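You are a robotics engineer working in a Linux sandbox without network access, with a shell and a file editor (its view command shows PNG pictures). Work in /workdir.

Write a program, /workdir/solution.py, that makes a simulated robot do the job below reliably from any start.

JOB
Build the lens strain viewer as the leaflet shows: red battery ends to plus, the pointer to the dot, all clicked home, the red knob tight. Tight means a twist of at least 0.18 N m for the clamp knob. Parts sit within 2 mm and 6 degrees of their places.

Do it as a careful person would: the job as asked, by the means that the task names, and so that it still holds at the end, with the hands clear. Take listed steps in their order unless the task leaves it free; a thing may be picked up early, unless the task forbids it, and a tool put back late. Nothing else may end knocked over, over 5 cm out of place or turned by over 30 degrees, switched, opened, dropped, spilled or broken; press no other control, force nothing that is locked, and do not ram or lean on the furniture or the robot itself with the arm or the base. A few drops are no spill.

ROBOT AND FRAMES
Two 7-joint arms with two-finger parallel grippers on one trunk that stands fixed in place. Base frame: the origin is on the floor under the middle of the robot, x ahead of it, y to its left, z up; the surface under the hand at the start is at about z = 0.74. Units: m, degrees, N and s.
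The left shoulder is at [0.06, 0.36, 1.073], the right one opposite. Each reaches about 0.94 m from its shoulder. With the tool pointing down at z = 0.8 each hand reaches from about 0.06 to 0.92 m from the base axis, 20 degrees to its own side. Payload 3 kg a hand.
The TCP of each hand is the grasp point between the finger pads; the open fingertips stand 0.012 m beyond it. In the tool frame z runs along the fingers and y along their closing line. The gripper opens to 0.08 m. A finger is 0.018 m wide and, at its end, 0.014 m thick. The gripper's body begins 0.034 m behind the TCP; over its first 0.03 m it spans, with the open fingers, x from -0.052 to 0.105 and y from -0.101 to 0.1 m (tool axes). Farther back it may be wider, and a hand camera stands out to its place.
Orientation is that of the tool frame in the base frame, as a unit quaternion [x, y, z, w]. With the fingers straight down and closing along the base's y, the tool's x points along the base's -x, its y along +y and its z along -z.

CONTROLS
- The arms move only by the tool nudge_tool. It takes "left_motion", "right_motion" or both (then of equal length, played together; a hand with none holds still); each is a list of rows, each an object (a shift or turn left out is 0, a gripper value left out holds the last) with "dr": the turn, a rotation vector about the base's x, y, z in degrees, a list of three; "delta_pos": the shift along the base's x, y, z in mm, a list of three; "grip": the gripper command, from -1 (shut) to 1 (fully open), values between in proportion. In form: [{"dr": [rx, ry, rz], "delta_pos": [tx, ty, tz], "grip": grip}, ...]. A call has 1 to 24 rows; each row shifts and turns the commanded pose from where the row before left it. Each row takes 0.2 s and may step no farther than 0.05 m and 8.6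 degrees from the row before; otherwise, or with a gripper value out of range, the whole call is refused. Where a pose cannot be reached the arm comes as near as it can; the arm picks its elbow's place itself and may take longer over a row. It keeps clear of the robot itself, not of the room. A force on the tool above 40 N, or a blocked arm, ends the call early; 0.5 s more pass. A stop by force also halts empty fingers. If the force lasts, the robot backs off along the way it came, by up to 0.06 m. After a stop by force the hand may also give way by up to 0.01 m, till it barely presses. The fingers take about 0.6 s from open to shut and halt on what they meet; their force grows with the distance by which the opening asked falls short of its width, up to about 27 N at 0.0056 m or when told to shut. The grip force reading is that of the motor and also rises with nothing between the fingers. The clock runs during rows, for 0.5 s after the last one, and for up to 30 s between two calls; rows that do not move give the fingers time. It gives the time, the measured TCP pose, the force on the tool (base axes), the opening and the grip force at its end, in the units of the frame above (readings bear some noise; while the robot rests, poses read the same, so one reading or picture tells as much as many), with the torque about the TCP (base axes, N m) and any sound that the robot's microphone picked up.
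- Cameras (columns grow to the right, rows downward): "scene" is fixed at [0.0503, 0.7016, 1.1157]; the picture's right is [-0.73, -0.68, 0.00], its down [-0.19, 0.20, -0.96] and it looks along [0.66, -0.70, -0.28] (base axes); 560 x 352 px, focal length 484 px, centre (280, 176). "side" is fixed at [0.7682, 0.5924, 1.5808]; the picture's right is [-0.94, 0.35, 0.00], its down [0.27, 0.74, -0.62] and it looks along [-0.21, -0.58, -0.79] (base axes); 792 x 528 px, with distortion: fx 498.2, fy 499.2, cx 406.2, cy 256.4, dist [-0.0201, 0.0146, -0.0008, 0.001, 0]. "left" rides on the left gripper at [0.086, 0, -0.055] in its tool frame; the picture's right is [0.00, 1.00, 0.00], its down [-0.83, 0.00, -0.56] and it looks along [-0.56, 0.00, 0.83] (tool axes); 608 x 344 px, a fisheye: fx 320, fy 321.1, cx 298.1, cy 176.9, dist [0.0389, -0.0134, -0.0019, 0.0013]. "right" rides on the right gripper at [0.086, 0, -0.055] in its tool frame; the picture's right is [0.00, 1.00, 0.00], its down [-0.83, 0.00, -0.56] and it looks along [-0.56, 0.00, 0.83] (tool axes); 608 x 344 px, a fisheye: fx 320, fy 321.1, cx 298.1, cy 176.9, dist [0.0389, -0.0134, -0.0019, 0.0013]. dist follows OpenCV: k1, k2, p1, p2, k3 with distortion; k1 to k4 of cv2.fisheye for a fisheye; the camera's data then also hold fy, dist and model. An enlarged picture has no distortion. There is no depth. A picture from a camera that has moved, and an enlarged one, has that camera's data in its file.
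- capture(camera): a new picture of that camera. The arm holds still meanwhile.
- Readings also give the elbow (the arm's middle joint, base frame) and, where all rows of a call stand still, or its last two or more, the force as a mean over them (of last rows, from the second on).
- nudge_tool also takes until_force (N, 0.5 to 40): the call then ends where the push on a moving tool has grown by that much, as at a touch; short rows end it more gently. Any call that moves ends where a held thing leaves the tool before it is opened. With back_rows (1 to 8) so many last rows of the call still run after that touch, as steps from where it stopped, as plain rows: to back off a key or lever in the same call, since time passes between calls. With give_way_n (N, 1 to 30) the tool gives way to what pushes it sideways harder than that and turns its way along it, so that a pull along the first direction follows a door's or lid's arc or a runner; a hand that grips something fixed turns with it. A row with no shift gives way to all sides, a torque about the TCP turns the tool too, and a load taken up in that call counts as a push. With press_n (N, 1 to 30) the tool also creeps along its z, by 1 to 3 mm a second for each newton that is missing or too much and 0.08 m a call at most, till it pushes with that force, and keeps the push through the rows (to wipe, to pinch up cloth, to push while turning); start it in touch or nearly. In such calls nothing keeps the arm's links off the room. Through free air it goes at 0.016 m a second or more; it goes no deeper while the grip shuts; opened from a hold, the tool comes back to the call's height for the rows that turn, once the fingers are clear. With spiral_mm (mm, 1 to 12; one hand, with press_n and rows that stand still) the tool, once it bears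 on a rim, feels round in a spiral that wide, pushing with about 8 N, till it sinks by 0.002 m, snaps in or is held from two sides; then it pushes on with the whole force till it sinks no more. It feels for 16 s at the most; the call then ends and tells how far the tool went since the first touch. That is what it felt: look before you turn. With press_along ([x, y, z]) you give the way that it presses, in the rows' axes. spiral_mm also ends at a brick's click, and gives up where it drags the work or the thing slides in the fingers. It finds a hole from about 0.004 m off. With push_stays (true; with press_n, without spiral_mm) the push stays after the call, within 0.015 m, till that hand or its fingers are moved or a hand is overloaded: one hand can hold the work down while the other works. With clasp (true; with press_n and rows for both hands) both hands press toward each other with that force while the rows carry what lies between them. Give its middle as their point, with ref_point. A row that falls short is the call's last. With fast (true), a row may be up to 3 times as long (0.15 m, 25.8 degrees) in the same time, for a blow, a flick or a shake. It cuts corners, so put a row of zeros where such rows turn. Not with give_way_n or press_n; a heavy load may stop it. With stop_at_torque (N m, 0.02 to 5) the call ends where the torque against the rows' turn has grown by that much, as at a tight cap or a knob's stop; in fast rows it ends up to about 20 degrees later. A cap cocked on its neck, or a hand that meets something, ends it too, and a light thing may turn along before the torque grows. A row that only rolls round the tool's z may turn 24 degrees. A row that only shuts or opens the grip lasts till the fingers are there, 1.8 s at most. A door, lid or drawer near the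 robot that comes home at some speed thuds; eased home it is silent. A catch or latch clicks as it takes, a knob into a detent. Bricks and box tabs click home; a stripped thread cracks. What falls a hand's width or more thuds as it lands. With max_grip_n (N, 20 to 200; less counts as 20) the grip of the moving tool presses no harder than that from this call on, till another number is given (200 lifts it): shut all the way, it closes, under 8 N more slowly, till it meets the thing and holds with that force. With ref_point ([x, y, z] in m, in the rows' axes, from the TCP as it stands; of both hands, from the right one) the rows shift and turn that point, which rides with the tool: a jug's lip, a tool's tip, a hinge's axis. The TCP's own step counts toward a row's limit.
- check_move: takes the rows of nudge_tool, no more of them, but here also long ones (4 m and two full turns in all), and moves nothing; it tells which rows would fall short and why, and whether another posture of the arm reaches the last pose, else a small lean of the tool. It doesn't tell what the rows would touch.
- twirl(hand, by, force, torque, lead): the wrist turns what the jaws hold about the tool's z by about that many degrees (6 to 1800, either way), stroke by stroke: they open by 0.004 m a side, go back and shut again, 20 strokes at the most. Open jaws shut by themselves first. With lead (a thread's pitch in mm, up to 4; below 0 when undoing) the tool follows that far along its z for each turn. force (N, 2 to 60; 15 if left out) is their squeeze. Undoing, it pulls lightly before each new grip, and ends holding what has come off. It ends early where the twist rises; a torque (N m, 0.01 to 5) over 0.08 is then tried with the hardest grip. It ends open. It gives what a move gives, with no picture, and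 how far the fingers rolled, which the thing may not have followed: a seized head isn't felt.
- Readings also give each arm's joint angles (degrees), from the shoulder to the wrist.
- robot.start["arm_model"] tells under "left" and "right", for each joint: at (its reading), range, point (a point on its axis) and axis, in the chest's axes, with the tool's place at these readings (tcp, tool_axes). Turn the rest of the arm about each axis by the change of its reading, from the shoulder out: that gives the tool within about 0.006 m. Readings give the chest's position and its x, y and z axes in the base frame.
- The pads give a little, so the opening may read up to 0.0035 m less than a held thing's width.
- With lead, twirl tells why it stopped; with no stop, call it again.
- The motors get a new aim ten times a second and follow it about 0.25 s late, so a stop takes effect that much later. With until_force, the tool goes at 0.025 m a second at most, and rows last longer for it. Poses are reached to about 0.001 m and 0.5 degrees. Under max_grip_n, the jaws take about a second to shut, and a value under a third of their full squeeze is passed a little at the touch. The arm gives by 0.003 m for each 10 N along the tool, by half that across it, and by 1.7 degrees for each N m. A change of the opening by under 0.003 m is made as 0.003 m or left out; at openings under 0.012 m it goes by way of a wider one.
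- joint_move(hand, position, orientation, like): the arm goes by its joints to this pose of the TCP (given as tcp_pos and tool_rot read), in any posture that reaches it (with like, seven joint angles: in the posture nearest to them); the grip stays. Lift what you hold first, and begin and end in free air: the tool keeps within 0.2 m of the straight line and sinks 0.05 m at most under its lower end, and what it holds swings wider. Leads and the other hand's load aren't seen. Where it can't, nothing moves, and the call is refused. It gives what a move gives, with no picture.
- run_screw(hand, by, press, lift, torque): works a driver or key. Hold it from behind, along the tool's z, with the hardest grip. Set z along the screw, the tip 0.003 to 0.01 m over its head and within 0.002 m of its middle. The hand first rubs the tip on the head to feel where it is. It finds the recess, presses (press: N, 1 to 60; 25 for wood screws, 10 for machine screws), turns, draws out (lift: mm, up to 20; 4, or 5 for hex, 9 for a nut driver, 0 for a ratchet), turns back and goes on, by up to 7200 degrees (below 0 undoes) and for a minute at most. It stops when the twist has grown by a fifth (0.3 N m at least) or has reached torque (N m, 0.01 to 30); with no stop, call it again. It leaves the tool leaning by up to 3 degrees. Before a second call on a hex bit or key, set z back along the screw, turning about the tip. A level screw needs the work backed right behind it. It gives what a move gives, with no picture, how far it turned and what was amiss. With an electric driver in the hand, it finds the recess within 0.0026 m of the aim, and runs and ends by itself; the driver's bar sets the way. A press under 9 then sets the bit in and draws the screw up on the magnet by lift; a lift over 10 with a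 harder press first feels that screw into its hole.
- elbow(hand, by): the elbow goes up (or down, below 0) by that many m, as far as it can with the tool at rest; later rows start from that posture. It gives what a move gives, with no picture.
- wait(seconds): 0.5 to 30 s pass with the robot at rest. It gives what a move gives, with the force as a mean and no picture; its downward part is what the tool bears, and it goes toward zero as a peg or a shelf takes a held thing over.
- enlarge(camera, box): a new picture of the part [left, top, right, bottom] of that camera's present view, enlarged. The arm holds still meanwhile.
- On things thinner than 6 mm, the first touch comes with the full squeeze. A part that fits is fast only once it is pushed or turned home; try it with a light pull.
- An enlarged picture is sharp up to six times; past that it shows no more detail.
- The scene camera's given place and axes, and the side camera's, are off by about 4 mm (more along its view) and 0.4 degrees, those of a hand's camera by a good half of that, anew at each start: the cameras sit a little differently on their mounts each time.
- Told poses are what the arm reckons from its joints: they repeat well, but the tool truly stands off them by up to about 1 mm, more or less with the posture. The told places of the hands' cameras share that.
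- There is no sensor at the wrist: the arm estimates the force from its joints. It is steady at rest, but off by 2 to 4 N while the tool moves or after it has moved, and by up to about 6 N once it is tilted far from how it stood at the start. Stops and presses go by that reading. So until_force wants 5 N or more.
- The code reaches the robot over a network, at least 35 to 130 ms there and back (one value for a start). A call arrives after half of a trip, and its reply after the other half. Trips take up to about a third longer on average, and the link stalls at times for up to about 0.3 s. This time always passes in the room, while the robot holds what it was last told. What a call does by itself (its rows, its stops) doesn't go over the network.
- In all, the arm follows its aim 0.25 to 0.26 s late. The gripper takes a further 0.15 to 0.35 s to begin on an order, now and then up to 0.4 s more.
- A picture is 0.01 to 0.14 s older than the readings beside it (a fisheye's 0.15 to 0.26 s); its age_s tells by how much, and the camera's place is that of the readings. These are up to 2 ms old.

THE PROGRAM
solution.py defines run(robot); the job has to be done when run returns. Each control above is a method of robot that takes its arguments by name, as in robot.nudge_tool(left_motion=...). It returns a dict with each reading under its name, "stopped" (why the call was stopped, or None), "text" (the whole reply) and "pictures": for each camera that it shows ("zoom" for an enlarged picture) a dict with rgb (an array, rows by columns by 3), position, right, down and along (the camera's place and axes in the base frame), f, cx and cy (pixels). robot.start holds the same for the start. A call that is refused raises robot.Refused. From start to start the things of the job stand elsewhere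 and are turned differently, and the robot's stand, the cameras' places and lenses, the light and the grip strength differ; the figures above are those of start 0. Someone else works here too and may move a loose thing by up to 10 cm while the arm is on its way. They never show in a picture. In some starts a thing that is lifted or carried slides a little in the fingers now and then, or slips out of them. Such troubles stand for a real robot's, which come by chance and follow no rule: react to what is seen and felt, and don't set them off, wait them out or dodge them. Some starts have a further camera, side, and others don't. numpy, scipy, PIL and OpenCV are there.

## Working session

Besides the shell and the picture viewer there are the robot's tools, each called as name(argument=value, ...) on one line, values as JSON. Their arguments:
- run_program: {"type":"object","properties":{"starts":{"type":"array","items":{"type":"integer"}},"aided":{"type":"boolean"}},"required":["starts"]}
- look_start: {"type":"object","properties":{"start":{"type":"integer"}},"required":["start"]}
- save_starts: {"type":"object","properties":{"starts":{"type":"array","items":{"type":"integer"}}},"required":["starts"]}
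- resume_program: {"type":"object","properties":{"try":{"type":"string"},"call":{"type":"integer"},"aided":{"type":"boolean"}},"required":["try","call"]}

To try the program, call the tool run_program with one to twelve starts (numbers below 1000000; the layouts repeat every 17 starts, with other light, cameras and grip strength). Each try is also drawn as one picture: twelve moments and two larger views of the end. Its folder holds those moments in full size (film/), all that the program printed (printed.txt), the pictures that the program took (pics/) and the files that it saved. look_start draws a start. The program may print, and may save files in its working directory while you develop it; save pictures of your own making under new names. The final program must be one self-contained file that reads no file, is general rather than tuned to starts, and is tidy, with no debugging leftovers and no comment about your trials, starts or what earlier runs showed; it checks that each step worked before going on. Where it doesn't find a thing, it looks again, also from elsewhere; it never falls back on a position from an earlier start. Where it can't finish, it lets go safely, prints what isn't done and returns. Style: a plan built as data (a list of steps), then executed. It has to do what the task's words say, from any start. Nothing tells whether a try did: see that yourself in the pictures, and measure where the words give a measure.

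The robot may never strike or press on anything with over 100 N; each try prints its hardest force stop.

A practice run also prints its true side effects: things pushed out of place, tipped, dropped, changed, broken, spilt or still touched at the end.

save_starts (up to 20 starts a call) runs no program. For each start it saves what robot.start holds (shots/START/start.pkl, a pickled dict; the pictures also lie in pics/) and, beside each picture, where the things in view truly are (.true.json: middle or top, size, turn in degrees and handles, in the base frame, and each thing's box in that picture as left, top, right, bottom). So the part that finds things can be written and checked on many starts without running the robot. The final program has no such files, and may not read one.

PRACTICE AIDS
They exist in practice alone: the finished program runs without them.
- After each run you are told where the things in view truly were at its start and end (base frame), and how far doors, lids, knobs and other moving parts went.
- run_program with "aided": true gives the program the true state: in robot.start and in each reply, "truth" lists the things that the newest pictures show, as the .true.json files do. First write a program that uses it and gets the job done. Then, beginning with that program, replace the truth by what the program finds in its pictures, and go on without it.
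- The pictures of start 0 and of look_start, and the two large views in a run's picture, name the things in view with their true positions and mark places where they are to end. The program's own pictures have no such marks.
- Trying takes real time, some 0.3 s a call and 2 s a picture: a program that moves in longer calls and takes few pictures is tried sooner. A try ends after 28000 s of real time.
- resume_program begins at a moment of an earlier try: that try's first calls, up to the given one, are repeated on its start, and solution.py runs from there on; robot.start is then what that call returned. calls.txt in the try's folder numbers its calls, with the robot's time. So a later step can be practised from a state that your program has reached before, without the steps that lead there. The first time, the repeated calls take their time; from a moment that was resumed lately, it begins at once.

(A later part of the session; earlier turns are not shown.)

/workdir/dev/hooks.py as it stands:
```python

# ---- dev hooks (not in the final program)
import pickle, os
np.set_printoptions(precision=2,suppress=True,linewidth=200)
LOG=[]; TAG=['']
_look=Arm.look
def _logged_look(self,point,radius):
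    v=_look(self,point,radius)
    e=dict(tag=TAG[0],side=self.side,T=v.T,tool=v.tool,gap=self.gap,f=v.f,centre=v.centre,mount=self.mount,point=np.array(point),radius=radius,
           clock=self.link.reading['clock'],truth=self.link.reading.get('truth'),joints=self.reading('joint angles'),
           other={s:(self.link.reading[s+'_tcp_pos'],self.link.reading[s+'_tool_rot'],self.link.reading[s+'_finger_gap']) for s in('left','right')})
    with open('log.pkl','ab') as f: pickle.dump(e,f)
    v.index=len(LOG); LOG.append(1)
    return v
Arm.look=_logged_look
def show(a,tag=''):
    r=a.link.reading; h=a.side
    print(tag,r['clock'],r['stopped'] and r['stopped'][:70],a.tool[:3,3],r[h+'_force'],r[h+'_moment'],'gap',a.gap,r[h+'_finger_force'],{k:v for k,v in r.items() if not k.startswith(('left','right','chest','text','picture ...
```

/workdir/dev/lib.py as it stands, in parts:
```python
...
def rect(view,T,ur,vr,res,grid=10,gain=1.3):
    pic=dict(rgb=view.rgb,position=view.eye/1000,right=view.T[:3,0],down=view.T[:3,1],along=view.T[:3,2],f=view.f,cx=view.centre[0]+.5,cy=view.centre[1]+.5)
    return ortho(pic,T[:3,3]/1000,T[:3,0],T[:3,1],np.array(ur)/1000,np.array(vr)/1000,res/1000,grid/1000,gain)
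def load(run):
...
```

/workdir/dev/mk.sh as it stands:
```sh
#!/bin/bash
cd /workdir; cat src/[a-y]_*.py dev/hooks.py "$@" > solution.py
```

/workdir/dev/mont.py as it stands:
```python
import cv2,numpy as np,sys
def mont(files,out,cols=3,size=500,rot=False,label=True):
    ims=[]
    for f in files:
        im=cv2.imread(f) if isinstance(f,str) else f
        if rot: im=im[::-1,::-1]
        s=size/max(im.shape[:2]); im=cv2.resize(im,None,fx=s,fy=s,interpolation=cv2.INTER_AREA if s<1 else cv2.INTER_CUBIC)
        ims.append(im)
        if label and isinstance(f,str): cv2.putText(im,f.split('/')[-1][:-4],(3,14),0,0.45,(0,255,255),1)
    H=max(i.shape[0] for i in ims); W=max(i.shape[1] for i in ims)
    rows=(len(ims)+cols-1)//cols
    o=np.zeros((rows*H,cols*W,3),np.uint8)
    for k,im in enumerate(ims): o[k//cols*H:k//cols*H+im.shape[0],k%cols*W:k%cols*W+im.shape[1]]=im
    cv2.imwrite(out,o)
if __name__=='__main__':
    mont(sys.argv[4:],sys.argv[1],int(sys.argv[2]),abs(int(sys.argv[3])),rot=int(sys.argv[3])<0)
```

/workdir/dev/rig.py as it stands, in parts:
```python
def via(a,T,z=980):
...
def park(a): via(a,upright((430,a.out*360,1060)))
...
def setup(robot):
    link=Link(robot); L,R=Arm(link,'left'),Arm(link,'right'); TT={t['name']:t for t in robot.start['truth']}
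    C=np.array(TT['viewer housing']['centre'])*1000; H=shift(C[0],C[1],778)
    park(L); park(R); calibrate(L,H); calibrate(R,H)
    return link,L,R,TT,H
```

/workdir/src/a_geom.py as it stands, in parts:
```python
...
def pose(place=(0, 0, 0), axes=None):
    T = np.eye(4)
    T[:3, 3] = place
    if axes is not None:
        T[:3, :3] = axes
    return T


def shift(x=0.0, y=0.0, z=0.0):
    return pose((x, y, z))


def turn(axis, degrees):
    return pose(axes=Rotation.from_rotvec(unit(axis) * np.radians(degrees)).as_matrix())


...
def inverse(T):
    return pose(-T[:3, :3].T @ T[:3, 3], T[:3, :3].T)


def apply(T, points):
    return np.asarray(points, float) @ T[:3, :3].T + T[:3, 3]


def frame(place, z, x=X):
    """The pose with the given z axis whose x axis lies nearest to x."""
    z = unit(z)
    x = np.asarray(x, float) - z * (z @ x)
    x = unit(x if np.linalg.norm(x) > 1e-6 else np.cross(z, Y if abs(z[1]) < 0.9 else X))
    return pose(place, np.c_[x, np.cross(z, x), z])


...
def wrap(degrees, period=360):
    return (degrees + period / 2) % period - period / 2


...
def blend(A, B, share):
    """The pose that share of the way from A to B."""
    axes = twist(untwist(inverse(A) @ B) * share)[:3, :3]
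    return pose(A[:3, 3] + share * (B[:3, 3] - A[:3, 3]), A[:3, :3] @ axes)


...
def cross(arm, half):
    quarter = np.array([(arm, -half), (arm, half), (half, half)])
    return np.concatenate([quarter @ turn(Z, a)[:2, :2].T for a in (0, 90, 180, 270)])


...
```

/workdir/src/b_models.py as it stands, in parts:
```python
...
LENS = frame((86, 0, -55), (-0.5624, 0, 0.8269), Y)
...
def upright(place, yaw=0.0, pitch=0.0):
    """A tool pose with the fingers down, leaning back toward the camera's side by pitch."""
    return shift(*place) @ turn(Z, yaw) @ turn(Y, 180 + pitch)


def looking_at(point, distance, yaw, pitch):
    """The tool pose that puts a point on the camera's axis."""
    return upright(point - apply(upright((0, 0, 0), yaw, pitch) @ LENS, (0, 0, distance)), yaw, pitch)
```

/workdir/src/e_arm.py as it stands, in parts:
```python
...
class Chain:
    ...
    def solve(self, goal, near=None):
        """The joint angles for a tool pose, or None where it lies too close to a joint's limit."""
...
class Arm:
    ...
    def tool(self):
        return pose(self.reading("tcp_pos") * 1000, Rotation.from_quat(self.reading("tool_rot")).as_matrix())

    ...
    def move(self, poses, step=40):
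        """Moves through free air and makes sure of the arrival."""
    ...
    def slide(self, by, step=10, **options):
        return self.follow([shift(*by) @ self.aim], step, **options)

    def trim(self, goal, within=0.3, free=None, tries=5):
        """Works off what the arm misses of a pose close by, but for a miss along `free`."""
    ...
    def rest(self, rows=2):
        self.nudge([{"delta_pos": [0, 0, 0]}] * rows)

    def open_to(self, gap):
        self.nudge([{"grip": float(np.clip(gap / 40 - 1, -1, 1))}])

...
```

```bash
cd /workdir && cat > dev/t2.py <<'E'
def run(robot):
    link,L,R,TT,H=setup(robot)
    P=np.array([500,0,1080.])
    B=[t for t in robot.start['truth'] if t['name']=='battery']; TT['battery']=max(B,key=lambda t:t['centre'][1])
    c=np.array(TT['left strain viewer parts board']['centre'])*1000
    TAG[0]='board'
    for yaw,pitch in ((0,30),(-90,10)):
        via(L,looking_at(c,300,yaw,pitch),1000); L.look(c,150)
    c=np.array(TT['square column']['centre'])*1000; TAG[0]='column'
    for yaw,pitch in ((0,-20),(-60,-20)):
        via(L,looking_at(c,260,yaw,pitch),1000); L.look(c,80); L.look(c+[0,0,45],30); L.look(c-[0,0,50],30)
    for name,a,gz,w in [('battery',L,7,14),('battery cover',L,12,7),('filter arm',L,5,24),('square column',L,44,10)]:
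        t=TT[name]; c=np.array(t['centre'])*1000; o=L if a is R else R; sg=a.out; rad=40 if name=='battery' else 75
        yaw=wrap(t['yaw']+50,180)-50
        G=upright(c+[0,0,gz],yaw)
        if name=='filter arm': G=G@shift(15)
        a.open_to(w+14); via(a,G@shift(z=-50),1000); TAG[0]='pre '+name; a.look(c,rad+5)
        a.trim(G@shift(z=-50)); e0=a.tool[:3,3]-G[:3,3]
        a.slide((0,0,-50),until_force=15); print(e0,a.tool[:3,3]-G[:3,3]); a.open_to(0); show(a,name); G=a.tool
        a.slide((0,0,10),2); show(a,'lift'); a.slide((0,0,30)); a.rest(); TAG[0]='own '+name; a.look(apply(a.tool,(0,0,8)),rad+5)
        Q=P+[0,60*sg,0]
        via(a,upright(Q,-45*sg),1050); q=Q-[0,0,gz]
        look=np.array([0,sg,0.]); A=frame(q-look*230,look,np.cross(look,Z))
        A=max((A@turn(Z,k)@inverse(LENS) for k in (0,180)),key=lambda T:T[2,0])
        B=shift(0,-60*sg,0)@A
        o.move([blend(o.aim,B,0.5),B,A]); o.rest(); TAG[0]='side '+name; o.look(q,rad)
        a.move([upright(Q,-90)]); a.rest(); TAG[0]='side3 '+name; o.look(q,rad)
        a.move([upright(Q,0)]); a.rest(); TAG[0]='side2 '+name; o.look(q,rad)
        a.move([shift(*Q)@turn(X,-45*sg)@upright((0,0,0))]); a.rest(); TAG[0]='under '+name; o.look(apply(a.tool,(0,0,gz)),rad)
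        a.move([upright(Q,0)]); o.move([B,upright((430,o.out*360,1060))])
        via(a,G@shift(z=-30),1050); a.trim(G@shift(z=-30)); a.slide((0,0,-30),until_force=8); show(a,'back'); a.open_to(w+10); a.slide((0,0,60))
    park(L)
    c=np.array(TT['right strain viewer parts board']['centre'])*1000; TAG[0]='rboard'
    for yaw,pitch in ((0,30),(90,10)):
        via(R,looking_at(c,300,yaw,pitch),1000); R.look(c,150)
    park(R); TAG[0]='bay'
    for yaw,pitch in ((0,30),(-90,0),(0,-5)):
        p=apply(H,(-37,0,-12)); via(L,looking_at(p,170,yaw,pitch),1000); L.look(p,60)
E
dev/mk.sh dev/rig.py dev/t2.py
```

```text
(no output)
```

run_program(starts=[2], aided=true)

```text
start 2: the program crashed; ended at 35 s after 20 calls; force stops 0; side effects: none; picture: runs/010_start2/film.png
truly, at the start (base frame, m): diffuser cup middle [0.484, -0.28, 0.766], turned -83.0 degrees; teal filter ring middle [0.684, -0.302, 0.758], turned 110.0 degrees; filter arm middle [0.629, 0.385, 0.771], turned -81.0 degrees; yellow filter ring middle [0.466, -0.152, 0.758], turned -170.0 degrees; eyepiece middle [0.559, -0.331, 0.766], turned -139.0 degrees; battery middle [0.468, 0.324, 0.759], turned -6.0 degrees; battery middle [0.502, 0.216, 0.759], turned 44.0 degrees; battery cover middle [0.529, 0.451, 0.761], turned 84.0 degrees; lamp module middle [0.72, -0.161, 0.763], turned -149.0 degrees; square column middle [0.642, 0.263, 0.821], turned -81.0 degrees; clamp knob middle [0.638, -0.119, 0.759], turned -112.0 degrees; dimmer knob middle [0.543, -0.123, 0.76], turned 76.0 degrees; left strain viewer parts board middle [0.561, 0.332, 0.755], turned -81.0 degrees; right strain viewer parts board middle [0.588, -0.221, 0.75], turned -101.0 degrees; viewer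 housing middle [0.629, 0.055, 0.764], turned -90.0 degrees; strain viewer leaflet middle [0.916, 0.104, 0.873], turned -72.0 degrees
truly, at the end (base frame, m): diffuser cup middle [0.484, -0.28, 0.766], turned -83.0 degrees; teal filter ring middle [0.684, -0.302, 0.758], turned 110.0 degrees; filter arm middle [0.629, 0.385, 0.771], turned -81.0 degrees; yellow filter ring middle [0.466, -0.152, 0.758], turned -170.0 degrees; eyepiece middle [0.559, -0.331, 0.766], turned -139.0 degrees; battery middle [0.468, 0.324, 0.759], turned -6.0 degrees; battery middle [0.502, 0.216, 0.759], turned 44.0 degrees; battery cover middle [0.529, 0.451, 0.761], turned 84.0 degrees; lamp module middle [0.72, -0.161, 0.763], turned -149.0 degrees; square column middle [0.642, 0.263, 0.821], turned -81.0 degrees; clamp knob middle [0.638, -0.119, 0.759], turned -112.0 degrees; dimmer knob middle [0.543, -0.123, 0.76], turned 76.0 degrees; viewer housing middle [0.629, 0.055, 0.764], turned -90.0 degrees; strain viewer leaflet middle [0.916, 0.104, 0.873], turned -72.0 degrees; right strain viewer parts board middle [0.588, -0.221, 0.75], turned -101.0 degrees; left strain viewer parts board middle [0.561, 0.332, 0.755], turned -81.0 degrees
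calib left [ 0.57 -2.29 -0.17  0.16 -0.12  0.02  0.02 -0.54  0.07 -0.06] 1.6165289291500287
no ik [  0.01 -31.08   0.   150.89  -0.    60.2    0.01] None
Traceback (most recent call last):
  File "solution.py", line 637, in run
    link,L,R,TT,H=setup(robot)
                  ~~~~~^^^^^^^
  File "solution.py", line 634, in setup
    park(L); park(R); calibrate(L,H); calibrate(R,H)
                                      ~~~~~~~~~^^^^^
  File "solution.py", line 623, in calibrate
    via(a,looking_at(H[:3,3],d,yaw,pitch),960); v=a.look(H[:3,3],125)
    ~~~^^^^^^^^^^^^^^^^^^^^^^^^^^^^^^^^^^^^^^^
  File "solution.py", line 616, in via
    a.move([A,*mid,B,T]); a.rest(1)
    ~~~~~~^^^^^^^^^^^^^^
  File "solution.py", line 538, in move
    raise Trouble(f"the {self.side} arm fell short of its pose")
<run_path>.Trouble: the right arm fell short of its pose
```

```bash
cd /workdir && python - <<'E'
s=open('dev/rig.py').read()
s=s.replace("""        via(a,looking_at(H[:3,3],d,yaw,pitch),960)""","""        while a.chain.solve(shift(z=30)@looking_at(H[:3,3],d,yaw,pitch)) is None: pitch-=5; yaw*=0.9
        via(a,looking_at(H[:3,3],d,yaw,pitch),960)""")
s+='''def peek(a,c,d,yaw,pitch,z=1000):
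    for k in range(12):
        T=looking_at(c,d,yaw,pitch)
        if a.chain.solve(T) is not None and a.chain.solve(shift(z=max(0,z-T[2,3]))@T) is not None: break
        pitch-=5
    via(a,T,z)
'''
open('dev/rig.py','w').write(s)
s=open('dev/t2.py').read()
s=s.replace("via(L,looking_at(c,300,yaw,pitch),1000)","peek(L,c,300,yaw,pitch)").replace("via(R,looking_at(c,300,yaw,pitch),1000)","peek(R,c,300,yaw,pitch)").replace("via(L,looking_at(c,260,yaw,pitch),1000)","peek(L,c,260,yaw,pitch)").replace("((0,-20),(-60,-20))","((-60,-20),(-130,-20))").replace("via(L,looking_at(p,170,yaw,pitch),1000)","peek(L,p,190,yaw,pitch)")
open('dev/t2.py','w').write(s)
E
dev/mk.sh dev/rig.py dev/t2.py
```

```text
(no output)
```

run_program(starts=[2], aided=true)

```text
start 2: the program ran to its end; ended at 333 s after 229 calls; force stops 2, the hardest at 48 N; side effects: none; picture: runs/011_start2/film.png
truly, at the start (base frame, m): diffuser cup middle [0.484, -0.28, 0.766], turned -83.0 degrees; teal filter ring middle [0.684, -0.302, 0.758], turned 110.0 degrees; filter arm middle [0.629, 0.385, 0.771], turned -81.0 degrees; yellow filter ring middle [0.466, -0.152, 0.758], turned -170.0 degrees; eyepiece middle [0.559, -0.331, 0.766], turned -139.0 degrees; battery middle [0.468, 0.324, 0.759], turned -6.0 degrees; battery middle [0.502, 0.216, 0.759], turned 44.0 degrees; battery cover middle [0.529, 0.451, 0.761], turned 84.0 degrees; lamp module middle [0.72, -0.161, 0.763], turned -149.0 degrees; square column middle [0.642, 0.263, 0.821], turned -81.0 degrees; clamp knob middle [0.638, -0.119, 0.759], turned -112.0 degrees; dimmer knob middle [0.543, -0.123, 0.76], turned 76.0 degrees; left strain viewer parts board middle [0.561, 0.332, 0.755], turned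 -81.0 degrees; right strain viewer parts board middle [0.588, -0.221, 0.75], turned -101.0 degrees; viewer housing middle [0.629, 0.055, 0.764], turned -90.0 degrees; strain viewer leaflet middle [0.916, 0.104, 0.873], turned -72.0 degrees
truly, at the end (base frame, m): diffuser cup middle [0.484, -0.28, 0.766], turned -83.0 degrees; teal filter ring middle [0.684, -0.302, 0.758], turned 110.0 degrees; filter arm middle [0.629, 0.385, 0.771], turned -81.0 degrees; yellow filter ring middle [0.466, -0.152, 0.758], turned -170.0 degrees; eyepiece middle [0.559, -0.331, 0.766], turned -139.0 degrees; battery middle [0.468, 0.329, 0.759], turned -6.0 degrees; battery middle [0.501, 0.216, 0.759], turned 44.0 degrees; battery cover middle [0.529, 0.452, 0.761], turned 84.0 degrees; lamp module middle [0.72, -0.161, 0.763], turned -149.0 degrees; square column middle [0.642, 0.263, 0.821], turned -81.0 degrees; clamp knob middle [0.638, -0.119, 0.759], turned -112.0 degrees; dimmer knob middle [0.543, -0.123, 0.76], turned 76.0 degrees; viewer housing middle [0.629, 0.055, 0.764], turned -90.0 degrees; left strain viewer parts board middle [0.561, 0.332, 0.755], turned -81.0 degrees; right strain viewer parts board middle [0.588, -0.221, 0.75], turned -101.0 degrees; strain viewer leaflet middle [0.916, 0.104, 0.873], turned -72.0 degrees
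calib left [ 0.5  -2.34 -0.1   0.16 -0.11  0.01 -0.14 -0.61  0.01 -0.06] 1.842509210212448
calib right [ 0.77 -0.62 -1.19  0.06  0.16  0.04 -0.3   0.13  0.03 -0.03] 1.6146766313650038
[-0.1  0.2 49.9] [-0.4 -0.5 10.1]
battery 87.3 stopped in row 1 (left hand): the force on the tool passed its limit a [467.4 323.8 778.6] [1.0, -1.2, 0.1] [0.17, 0.17, -0.1] gap 0.0 17.4 {'head pan, tilt': [9.3, 49.1]}
lift 88.8 None [467.8 324.2 788.2] [1.0, -1.1, -0.4] [0.04, 0.01, -0.28] gap 0.0 17.2 {'head pan, tilt': [9.3, 49.1]}
back 126.2 None [466.5 324.1 779. ] [0.1, -1.1, -0.2] [0.14, -0.11, -0.05] gap 0.0 16.9 {'head pan, tilt': [9.3, 49.1]}
[ 0.1 -0.3 49.7] [-0.3 -0.3 -0.3]
battery cover 143.7 None [528.8 450.9 772.5] [1.3, -1.8, -0.9] [0.1, 0.05, -0.06] gap 7.2 25.1 {'head pan, tilt': [9.3, 49.1]}
lift 145.3 None [529.1 451.2 782.7] [0.9, -1.2, -0.7] [0.17, -0.04, -0.19] gap 7.2 25.5 {'head pan, tilt': [9.3, 49.1]}
back 186.3 None [529.3 451.  772.5] [1.0, -2.1, 2.4] [0.28, 0.04, 0.0] gap 7.2 25.1 {'head pan, tilt': [9.3, 49.1]}
[-0.25 -0.62 49.6 ] [-0.65 -0.82  0.5 ]
filter arm 201.7 None [626.  399.1 776.5] [0.8, -2.3, 0.0] [0.38, -0.06, -0.03] gap 24.8 25.4 {'head pan, tilt': [9.3, 49.1]}
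lift 203.3 None [626.7 399.5 785.8] [0.1, -0.8, -1.8] [0.02, -0.03, -0.04] gap 24.8 24.7 {'head pan, tilt': [9.3, 49.1]}
back 243.8 None [626.4 399.4 776.9] [0.4, -1.7, -0.1] [0.16, 0.02, 0.05] gap 24.8 25.2 {'head pan, tilt': [9.3, 49.1]}
[ 0.   0.  50.1] [-0.1  0.1 -0.3]
square column 256.5 None [642.2 263.1 864.9] [0.6, -0.9, -0.8] [0.16, -0.02, -0.08] gap 10.1 25.2 {'head pan, tilt': [9.3, 49.1]}
lift 258.1 None [642.  263.  874.8] [0.7, -1.2, -1.0] [0.23, -0.05, -0.12] gap 10.1 24.9 {'head pan, tilt': [9.3, 49.1]}
back 297.9 None [643.1 263.  864.9] [1.3, -0.3, 1.5] [0.07, 0.03, -0.01] gap 10.1 25.1 {'head pan, tilt': [9.3, 49.1]}
```

```bash
cd /workdir && cat > /tmp/a.py <<'E'
import sys; sys.path.insert(0,'/workdir/dev')
from lib import *
V=load('011')
print([(v.index,v.tag) for v in V])
g=lambda v:(255*(v.rgb[:,:,::-1]/255.)**.75).astype(np.uint8)
mont([g(v) for v in V if v.tag in('board','rboard','bay','pre battery','column')],'/workdir/pics/m.png',4,500)
mont([g(v) for v in V if v.tag.split(' ',1)[-1] in('battery cover','filter arm','square column')],'/workdir/pics/m2.png',6,333)
E
python /tmp/a.py
```

```text
[(0, 'housing'), (1, 'housing'), (2, 'housing'), (3, 'housing'), (4, 'housing'), (5, 'housing'), (6, 'housing'), (7, 'housing'), (8, 'board'), (9, 'board'), (10, 'column'), (11, 'column'), (12, 'column'), (13, 'column'), (14, 'column'), (15, 'column'), (16, 'pre battery'), (17, 'own battery'), (18, 'side battery'), (19, 'side3 battery'), (20, 'side2 battery'), (21, 'under battery'), (22, 'pre battery cover'), (23, 'own battery cover'), (24, 'side battery cover'), (25, 'side3 battery cover'), (26, 'side2 battery cover'), (27, 'under battery cover'), (28, 'pre filter arm'), (29, 'own filter arm'), (30, 'side filter arm'), (31, 'side3 filter arm'), (32, 'side2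 filter arm'), (33, 'under filter arm'), (34, 'pre square column'), (35, 'own square column'), (36, 'side square column'), (37, 'side3 square column'), (38, 'side2 square column'), (39, 'under square column'), (40, 'rboard'), (41, 'rboard'), (42, 'bay'), (43, 'bay'), (44, 'bay')]
```

View /workdir/pics/m.png

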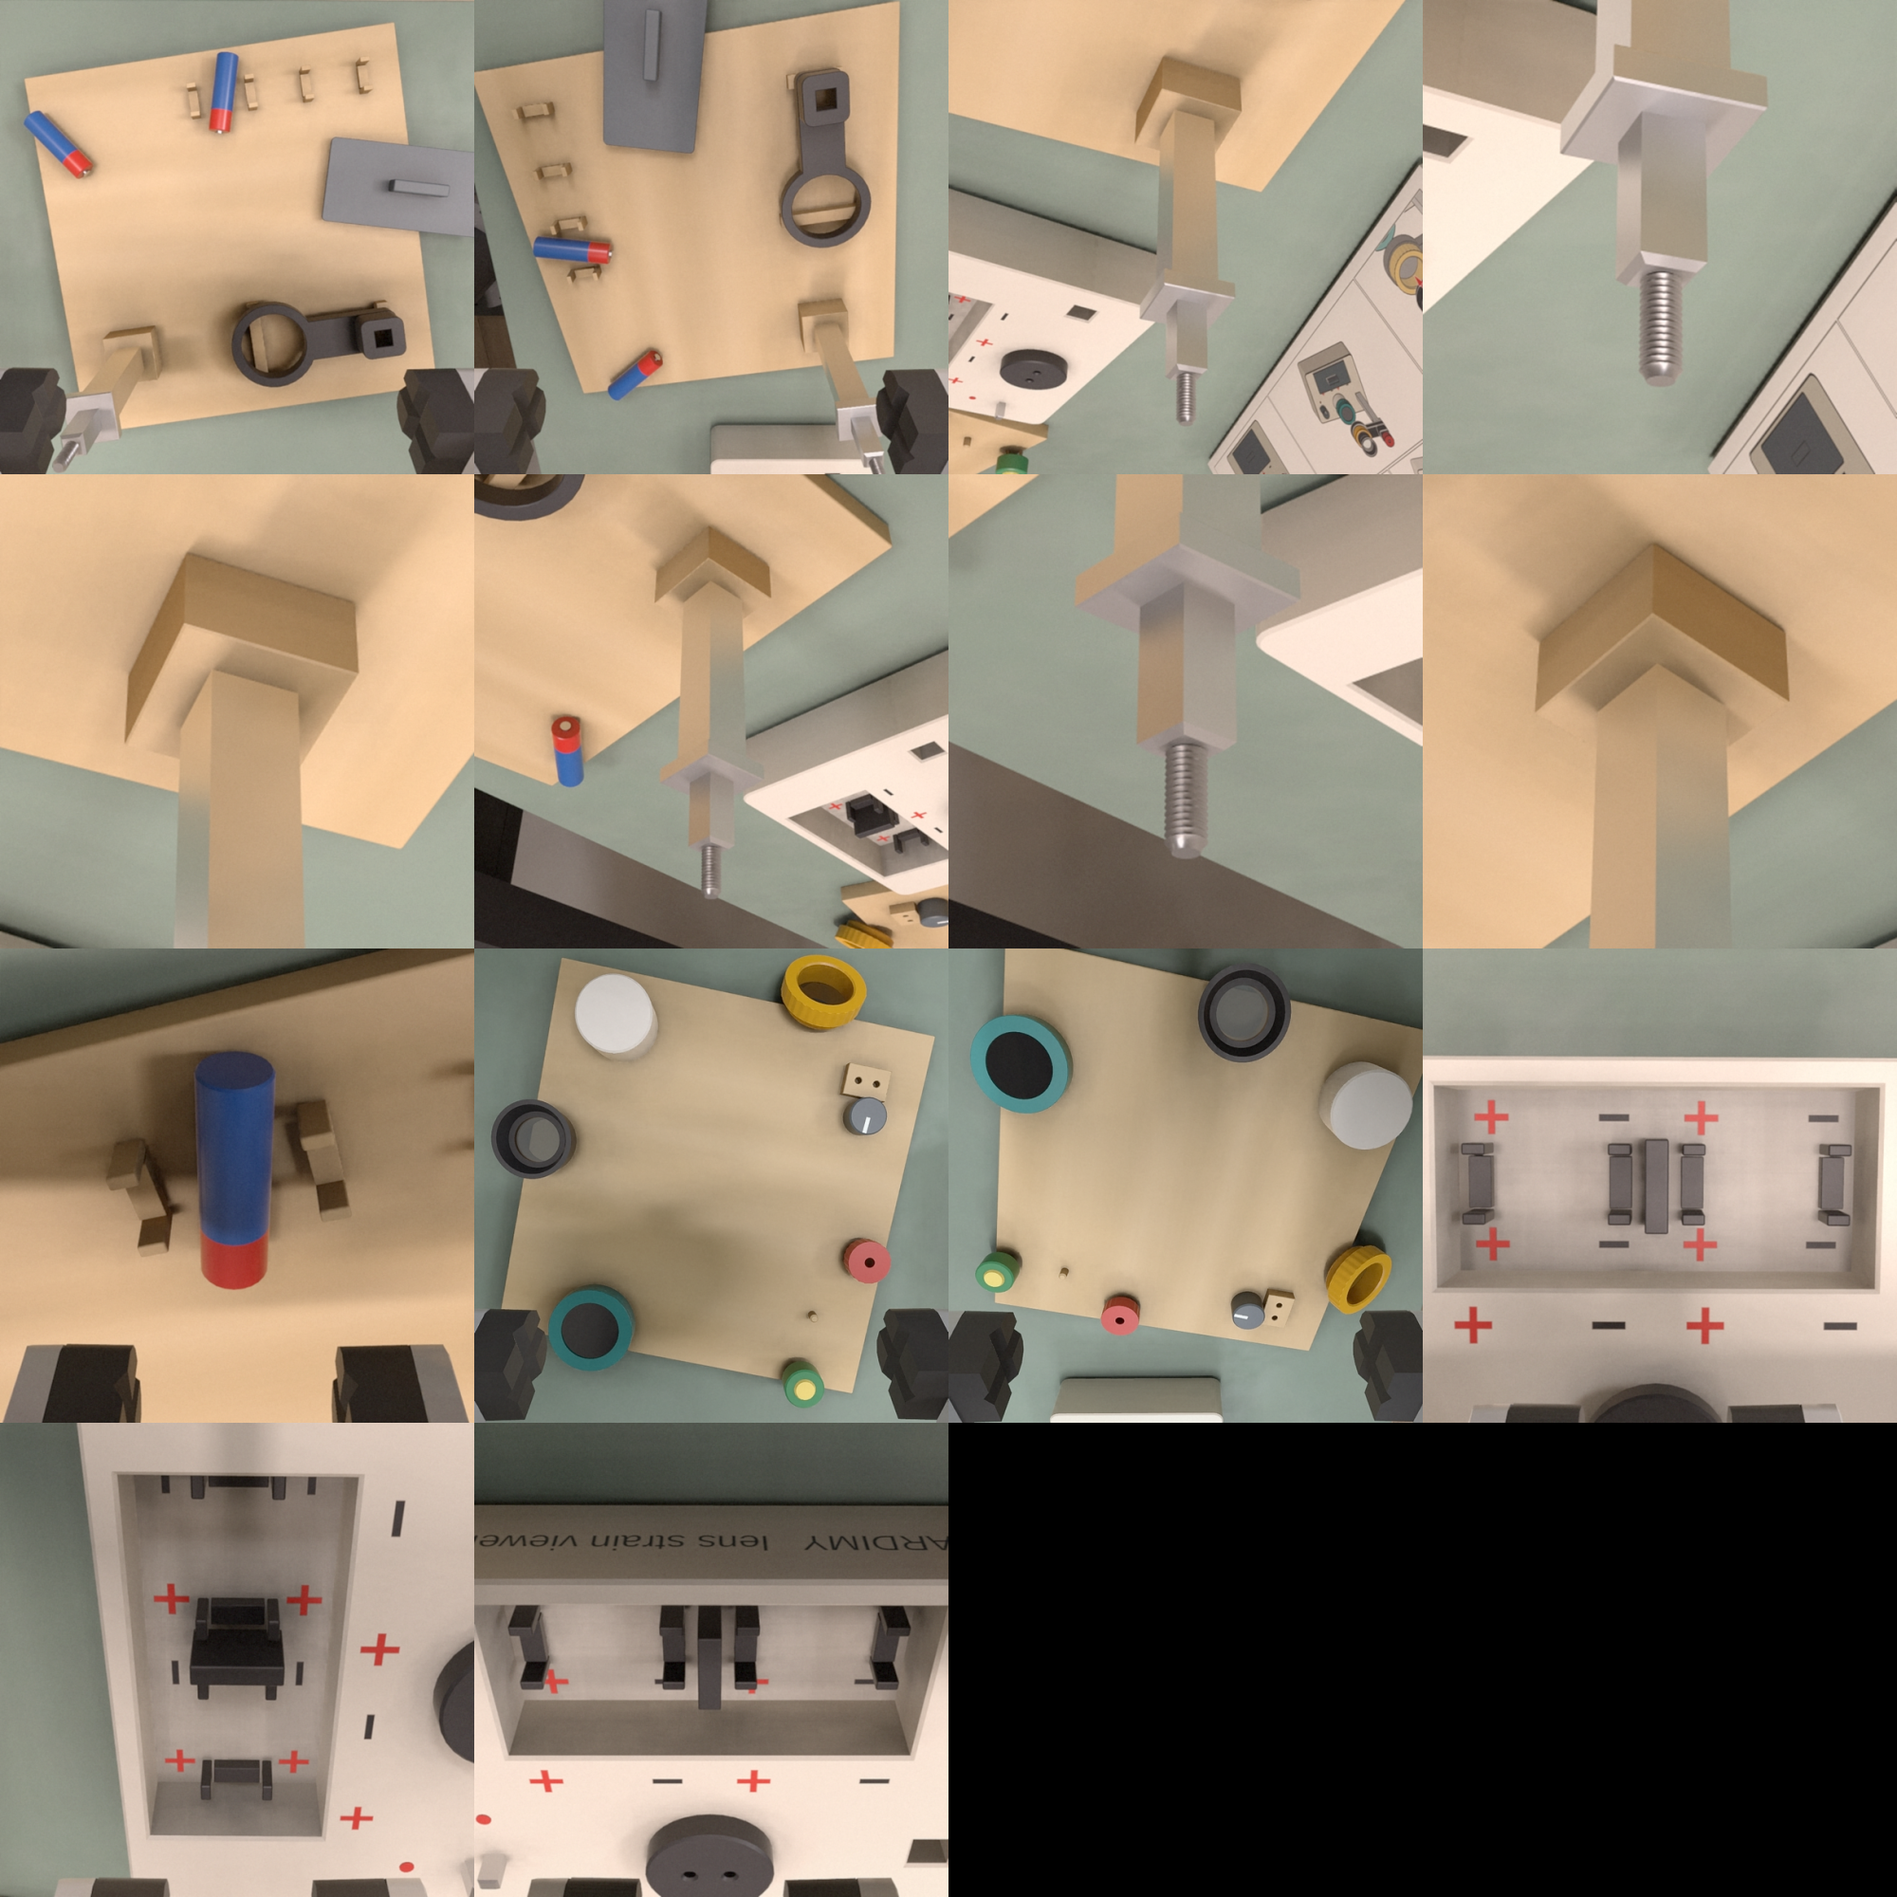

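View /workdir/pics/m2.png

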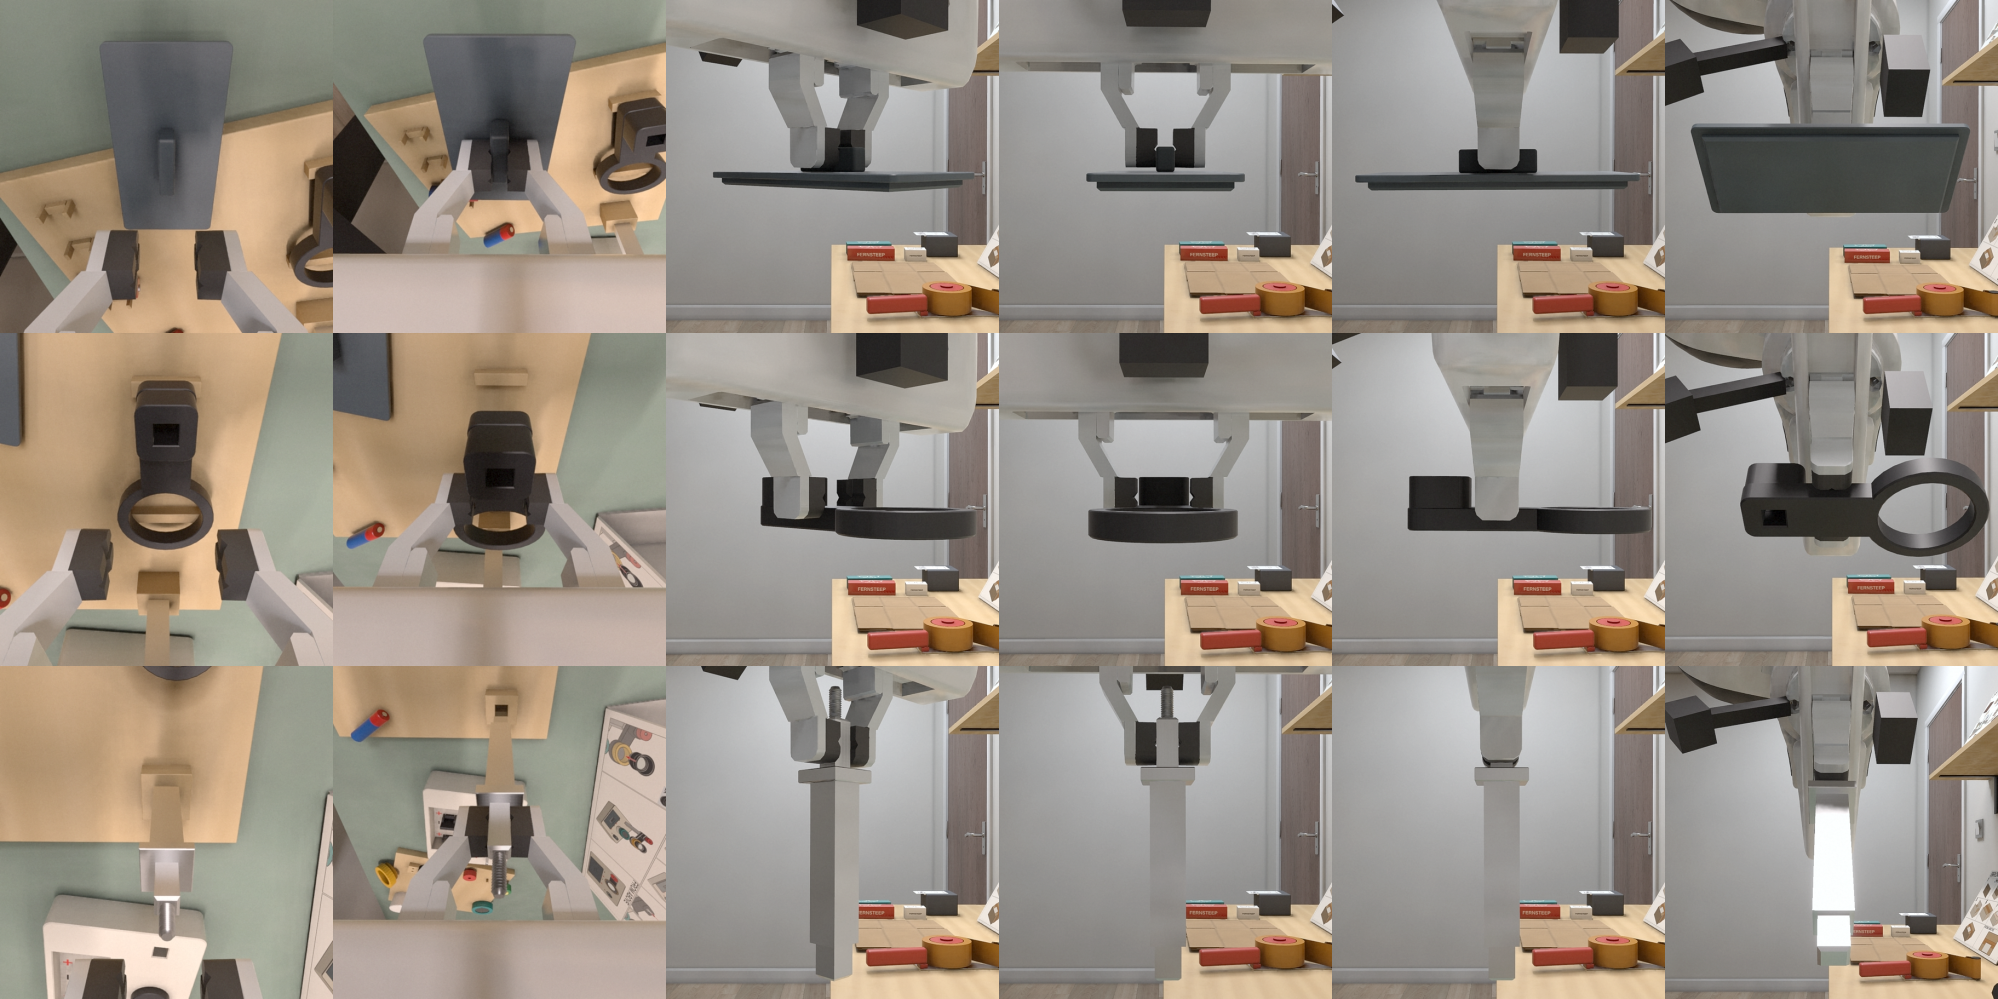

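```bash
cd /workdir && cat > /tmp/a.py <<'E'
import sys; sys.path.insert(0,'/workdir/dev')
from lib import *
V=load('011')
ims=[]
def T_(v):
    p,q,g=v.other['left']; return pose(np.array(p)*1000,Rotation.from_quat(q).as_matrix())
F=lambda v,d=0:pose(T_(v)[:3,3]-d*Y,np.c_[X,Z,-Y])
a=rect(V[26],F(V[26],28),(-65,65),(-28,2),0.1,5,1.6)
b=rect(V[25],F(V[25],59),(-32.5,32.5),(-28,2),0.1,5,1.6); b2=rect(V[25],F(V[25],16),(-32.5,32.5),(-28,2),0.1,5,1.6)
c=rect(V[32],F(V[32],13),(-55,75),(-25,15),0.1,5,2)
d=np.rot90(rect(V[38],F(V[38],8),(-20,20),(-115,30),0.1115,5,1.0))
d=cv2.resize(d,(1300,d.shape[0]))
cv2.imwrite('/workdir/pics/m.png',np.vstack([a,np.hstack([b,b2]),c,d]))
H=shift(629,55,778)
B=shift(561,332,752)@turn(Z,9)
ims=[rect(V[8],B,(-130,130),(-130,130),0.26,10),rect(V[9],B,(-130,130),(-130,130),0.26,10)]
B=shift(588,-221,752)@turn(Z,-11)
ims+=[rect(V[40],B,(-130,130),(-130,130),0.26,10),rect(V[42],H@shift(-37,0,-9),(-60,60),(-60,60),0.12,5)]
mont(ims,'/workdir/pics/m2.png',2,1000)
E
python /tmp/a.py
```

```text
(no output)
```

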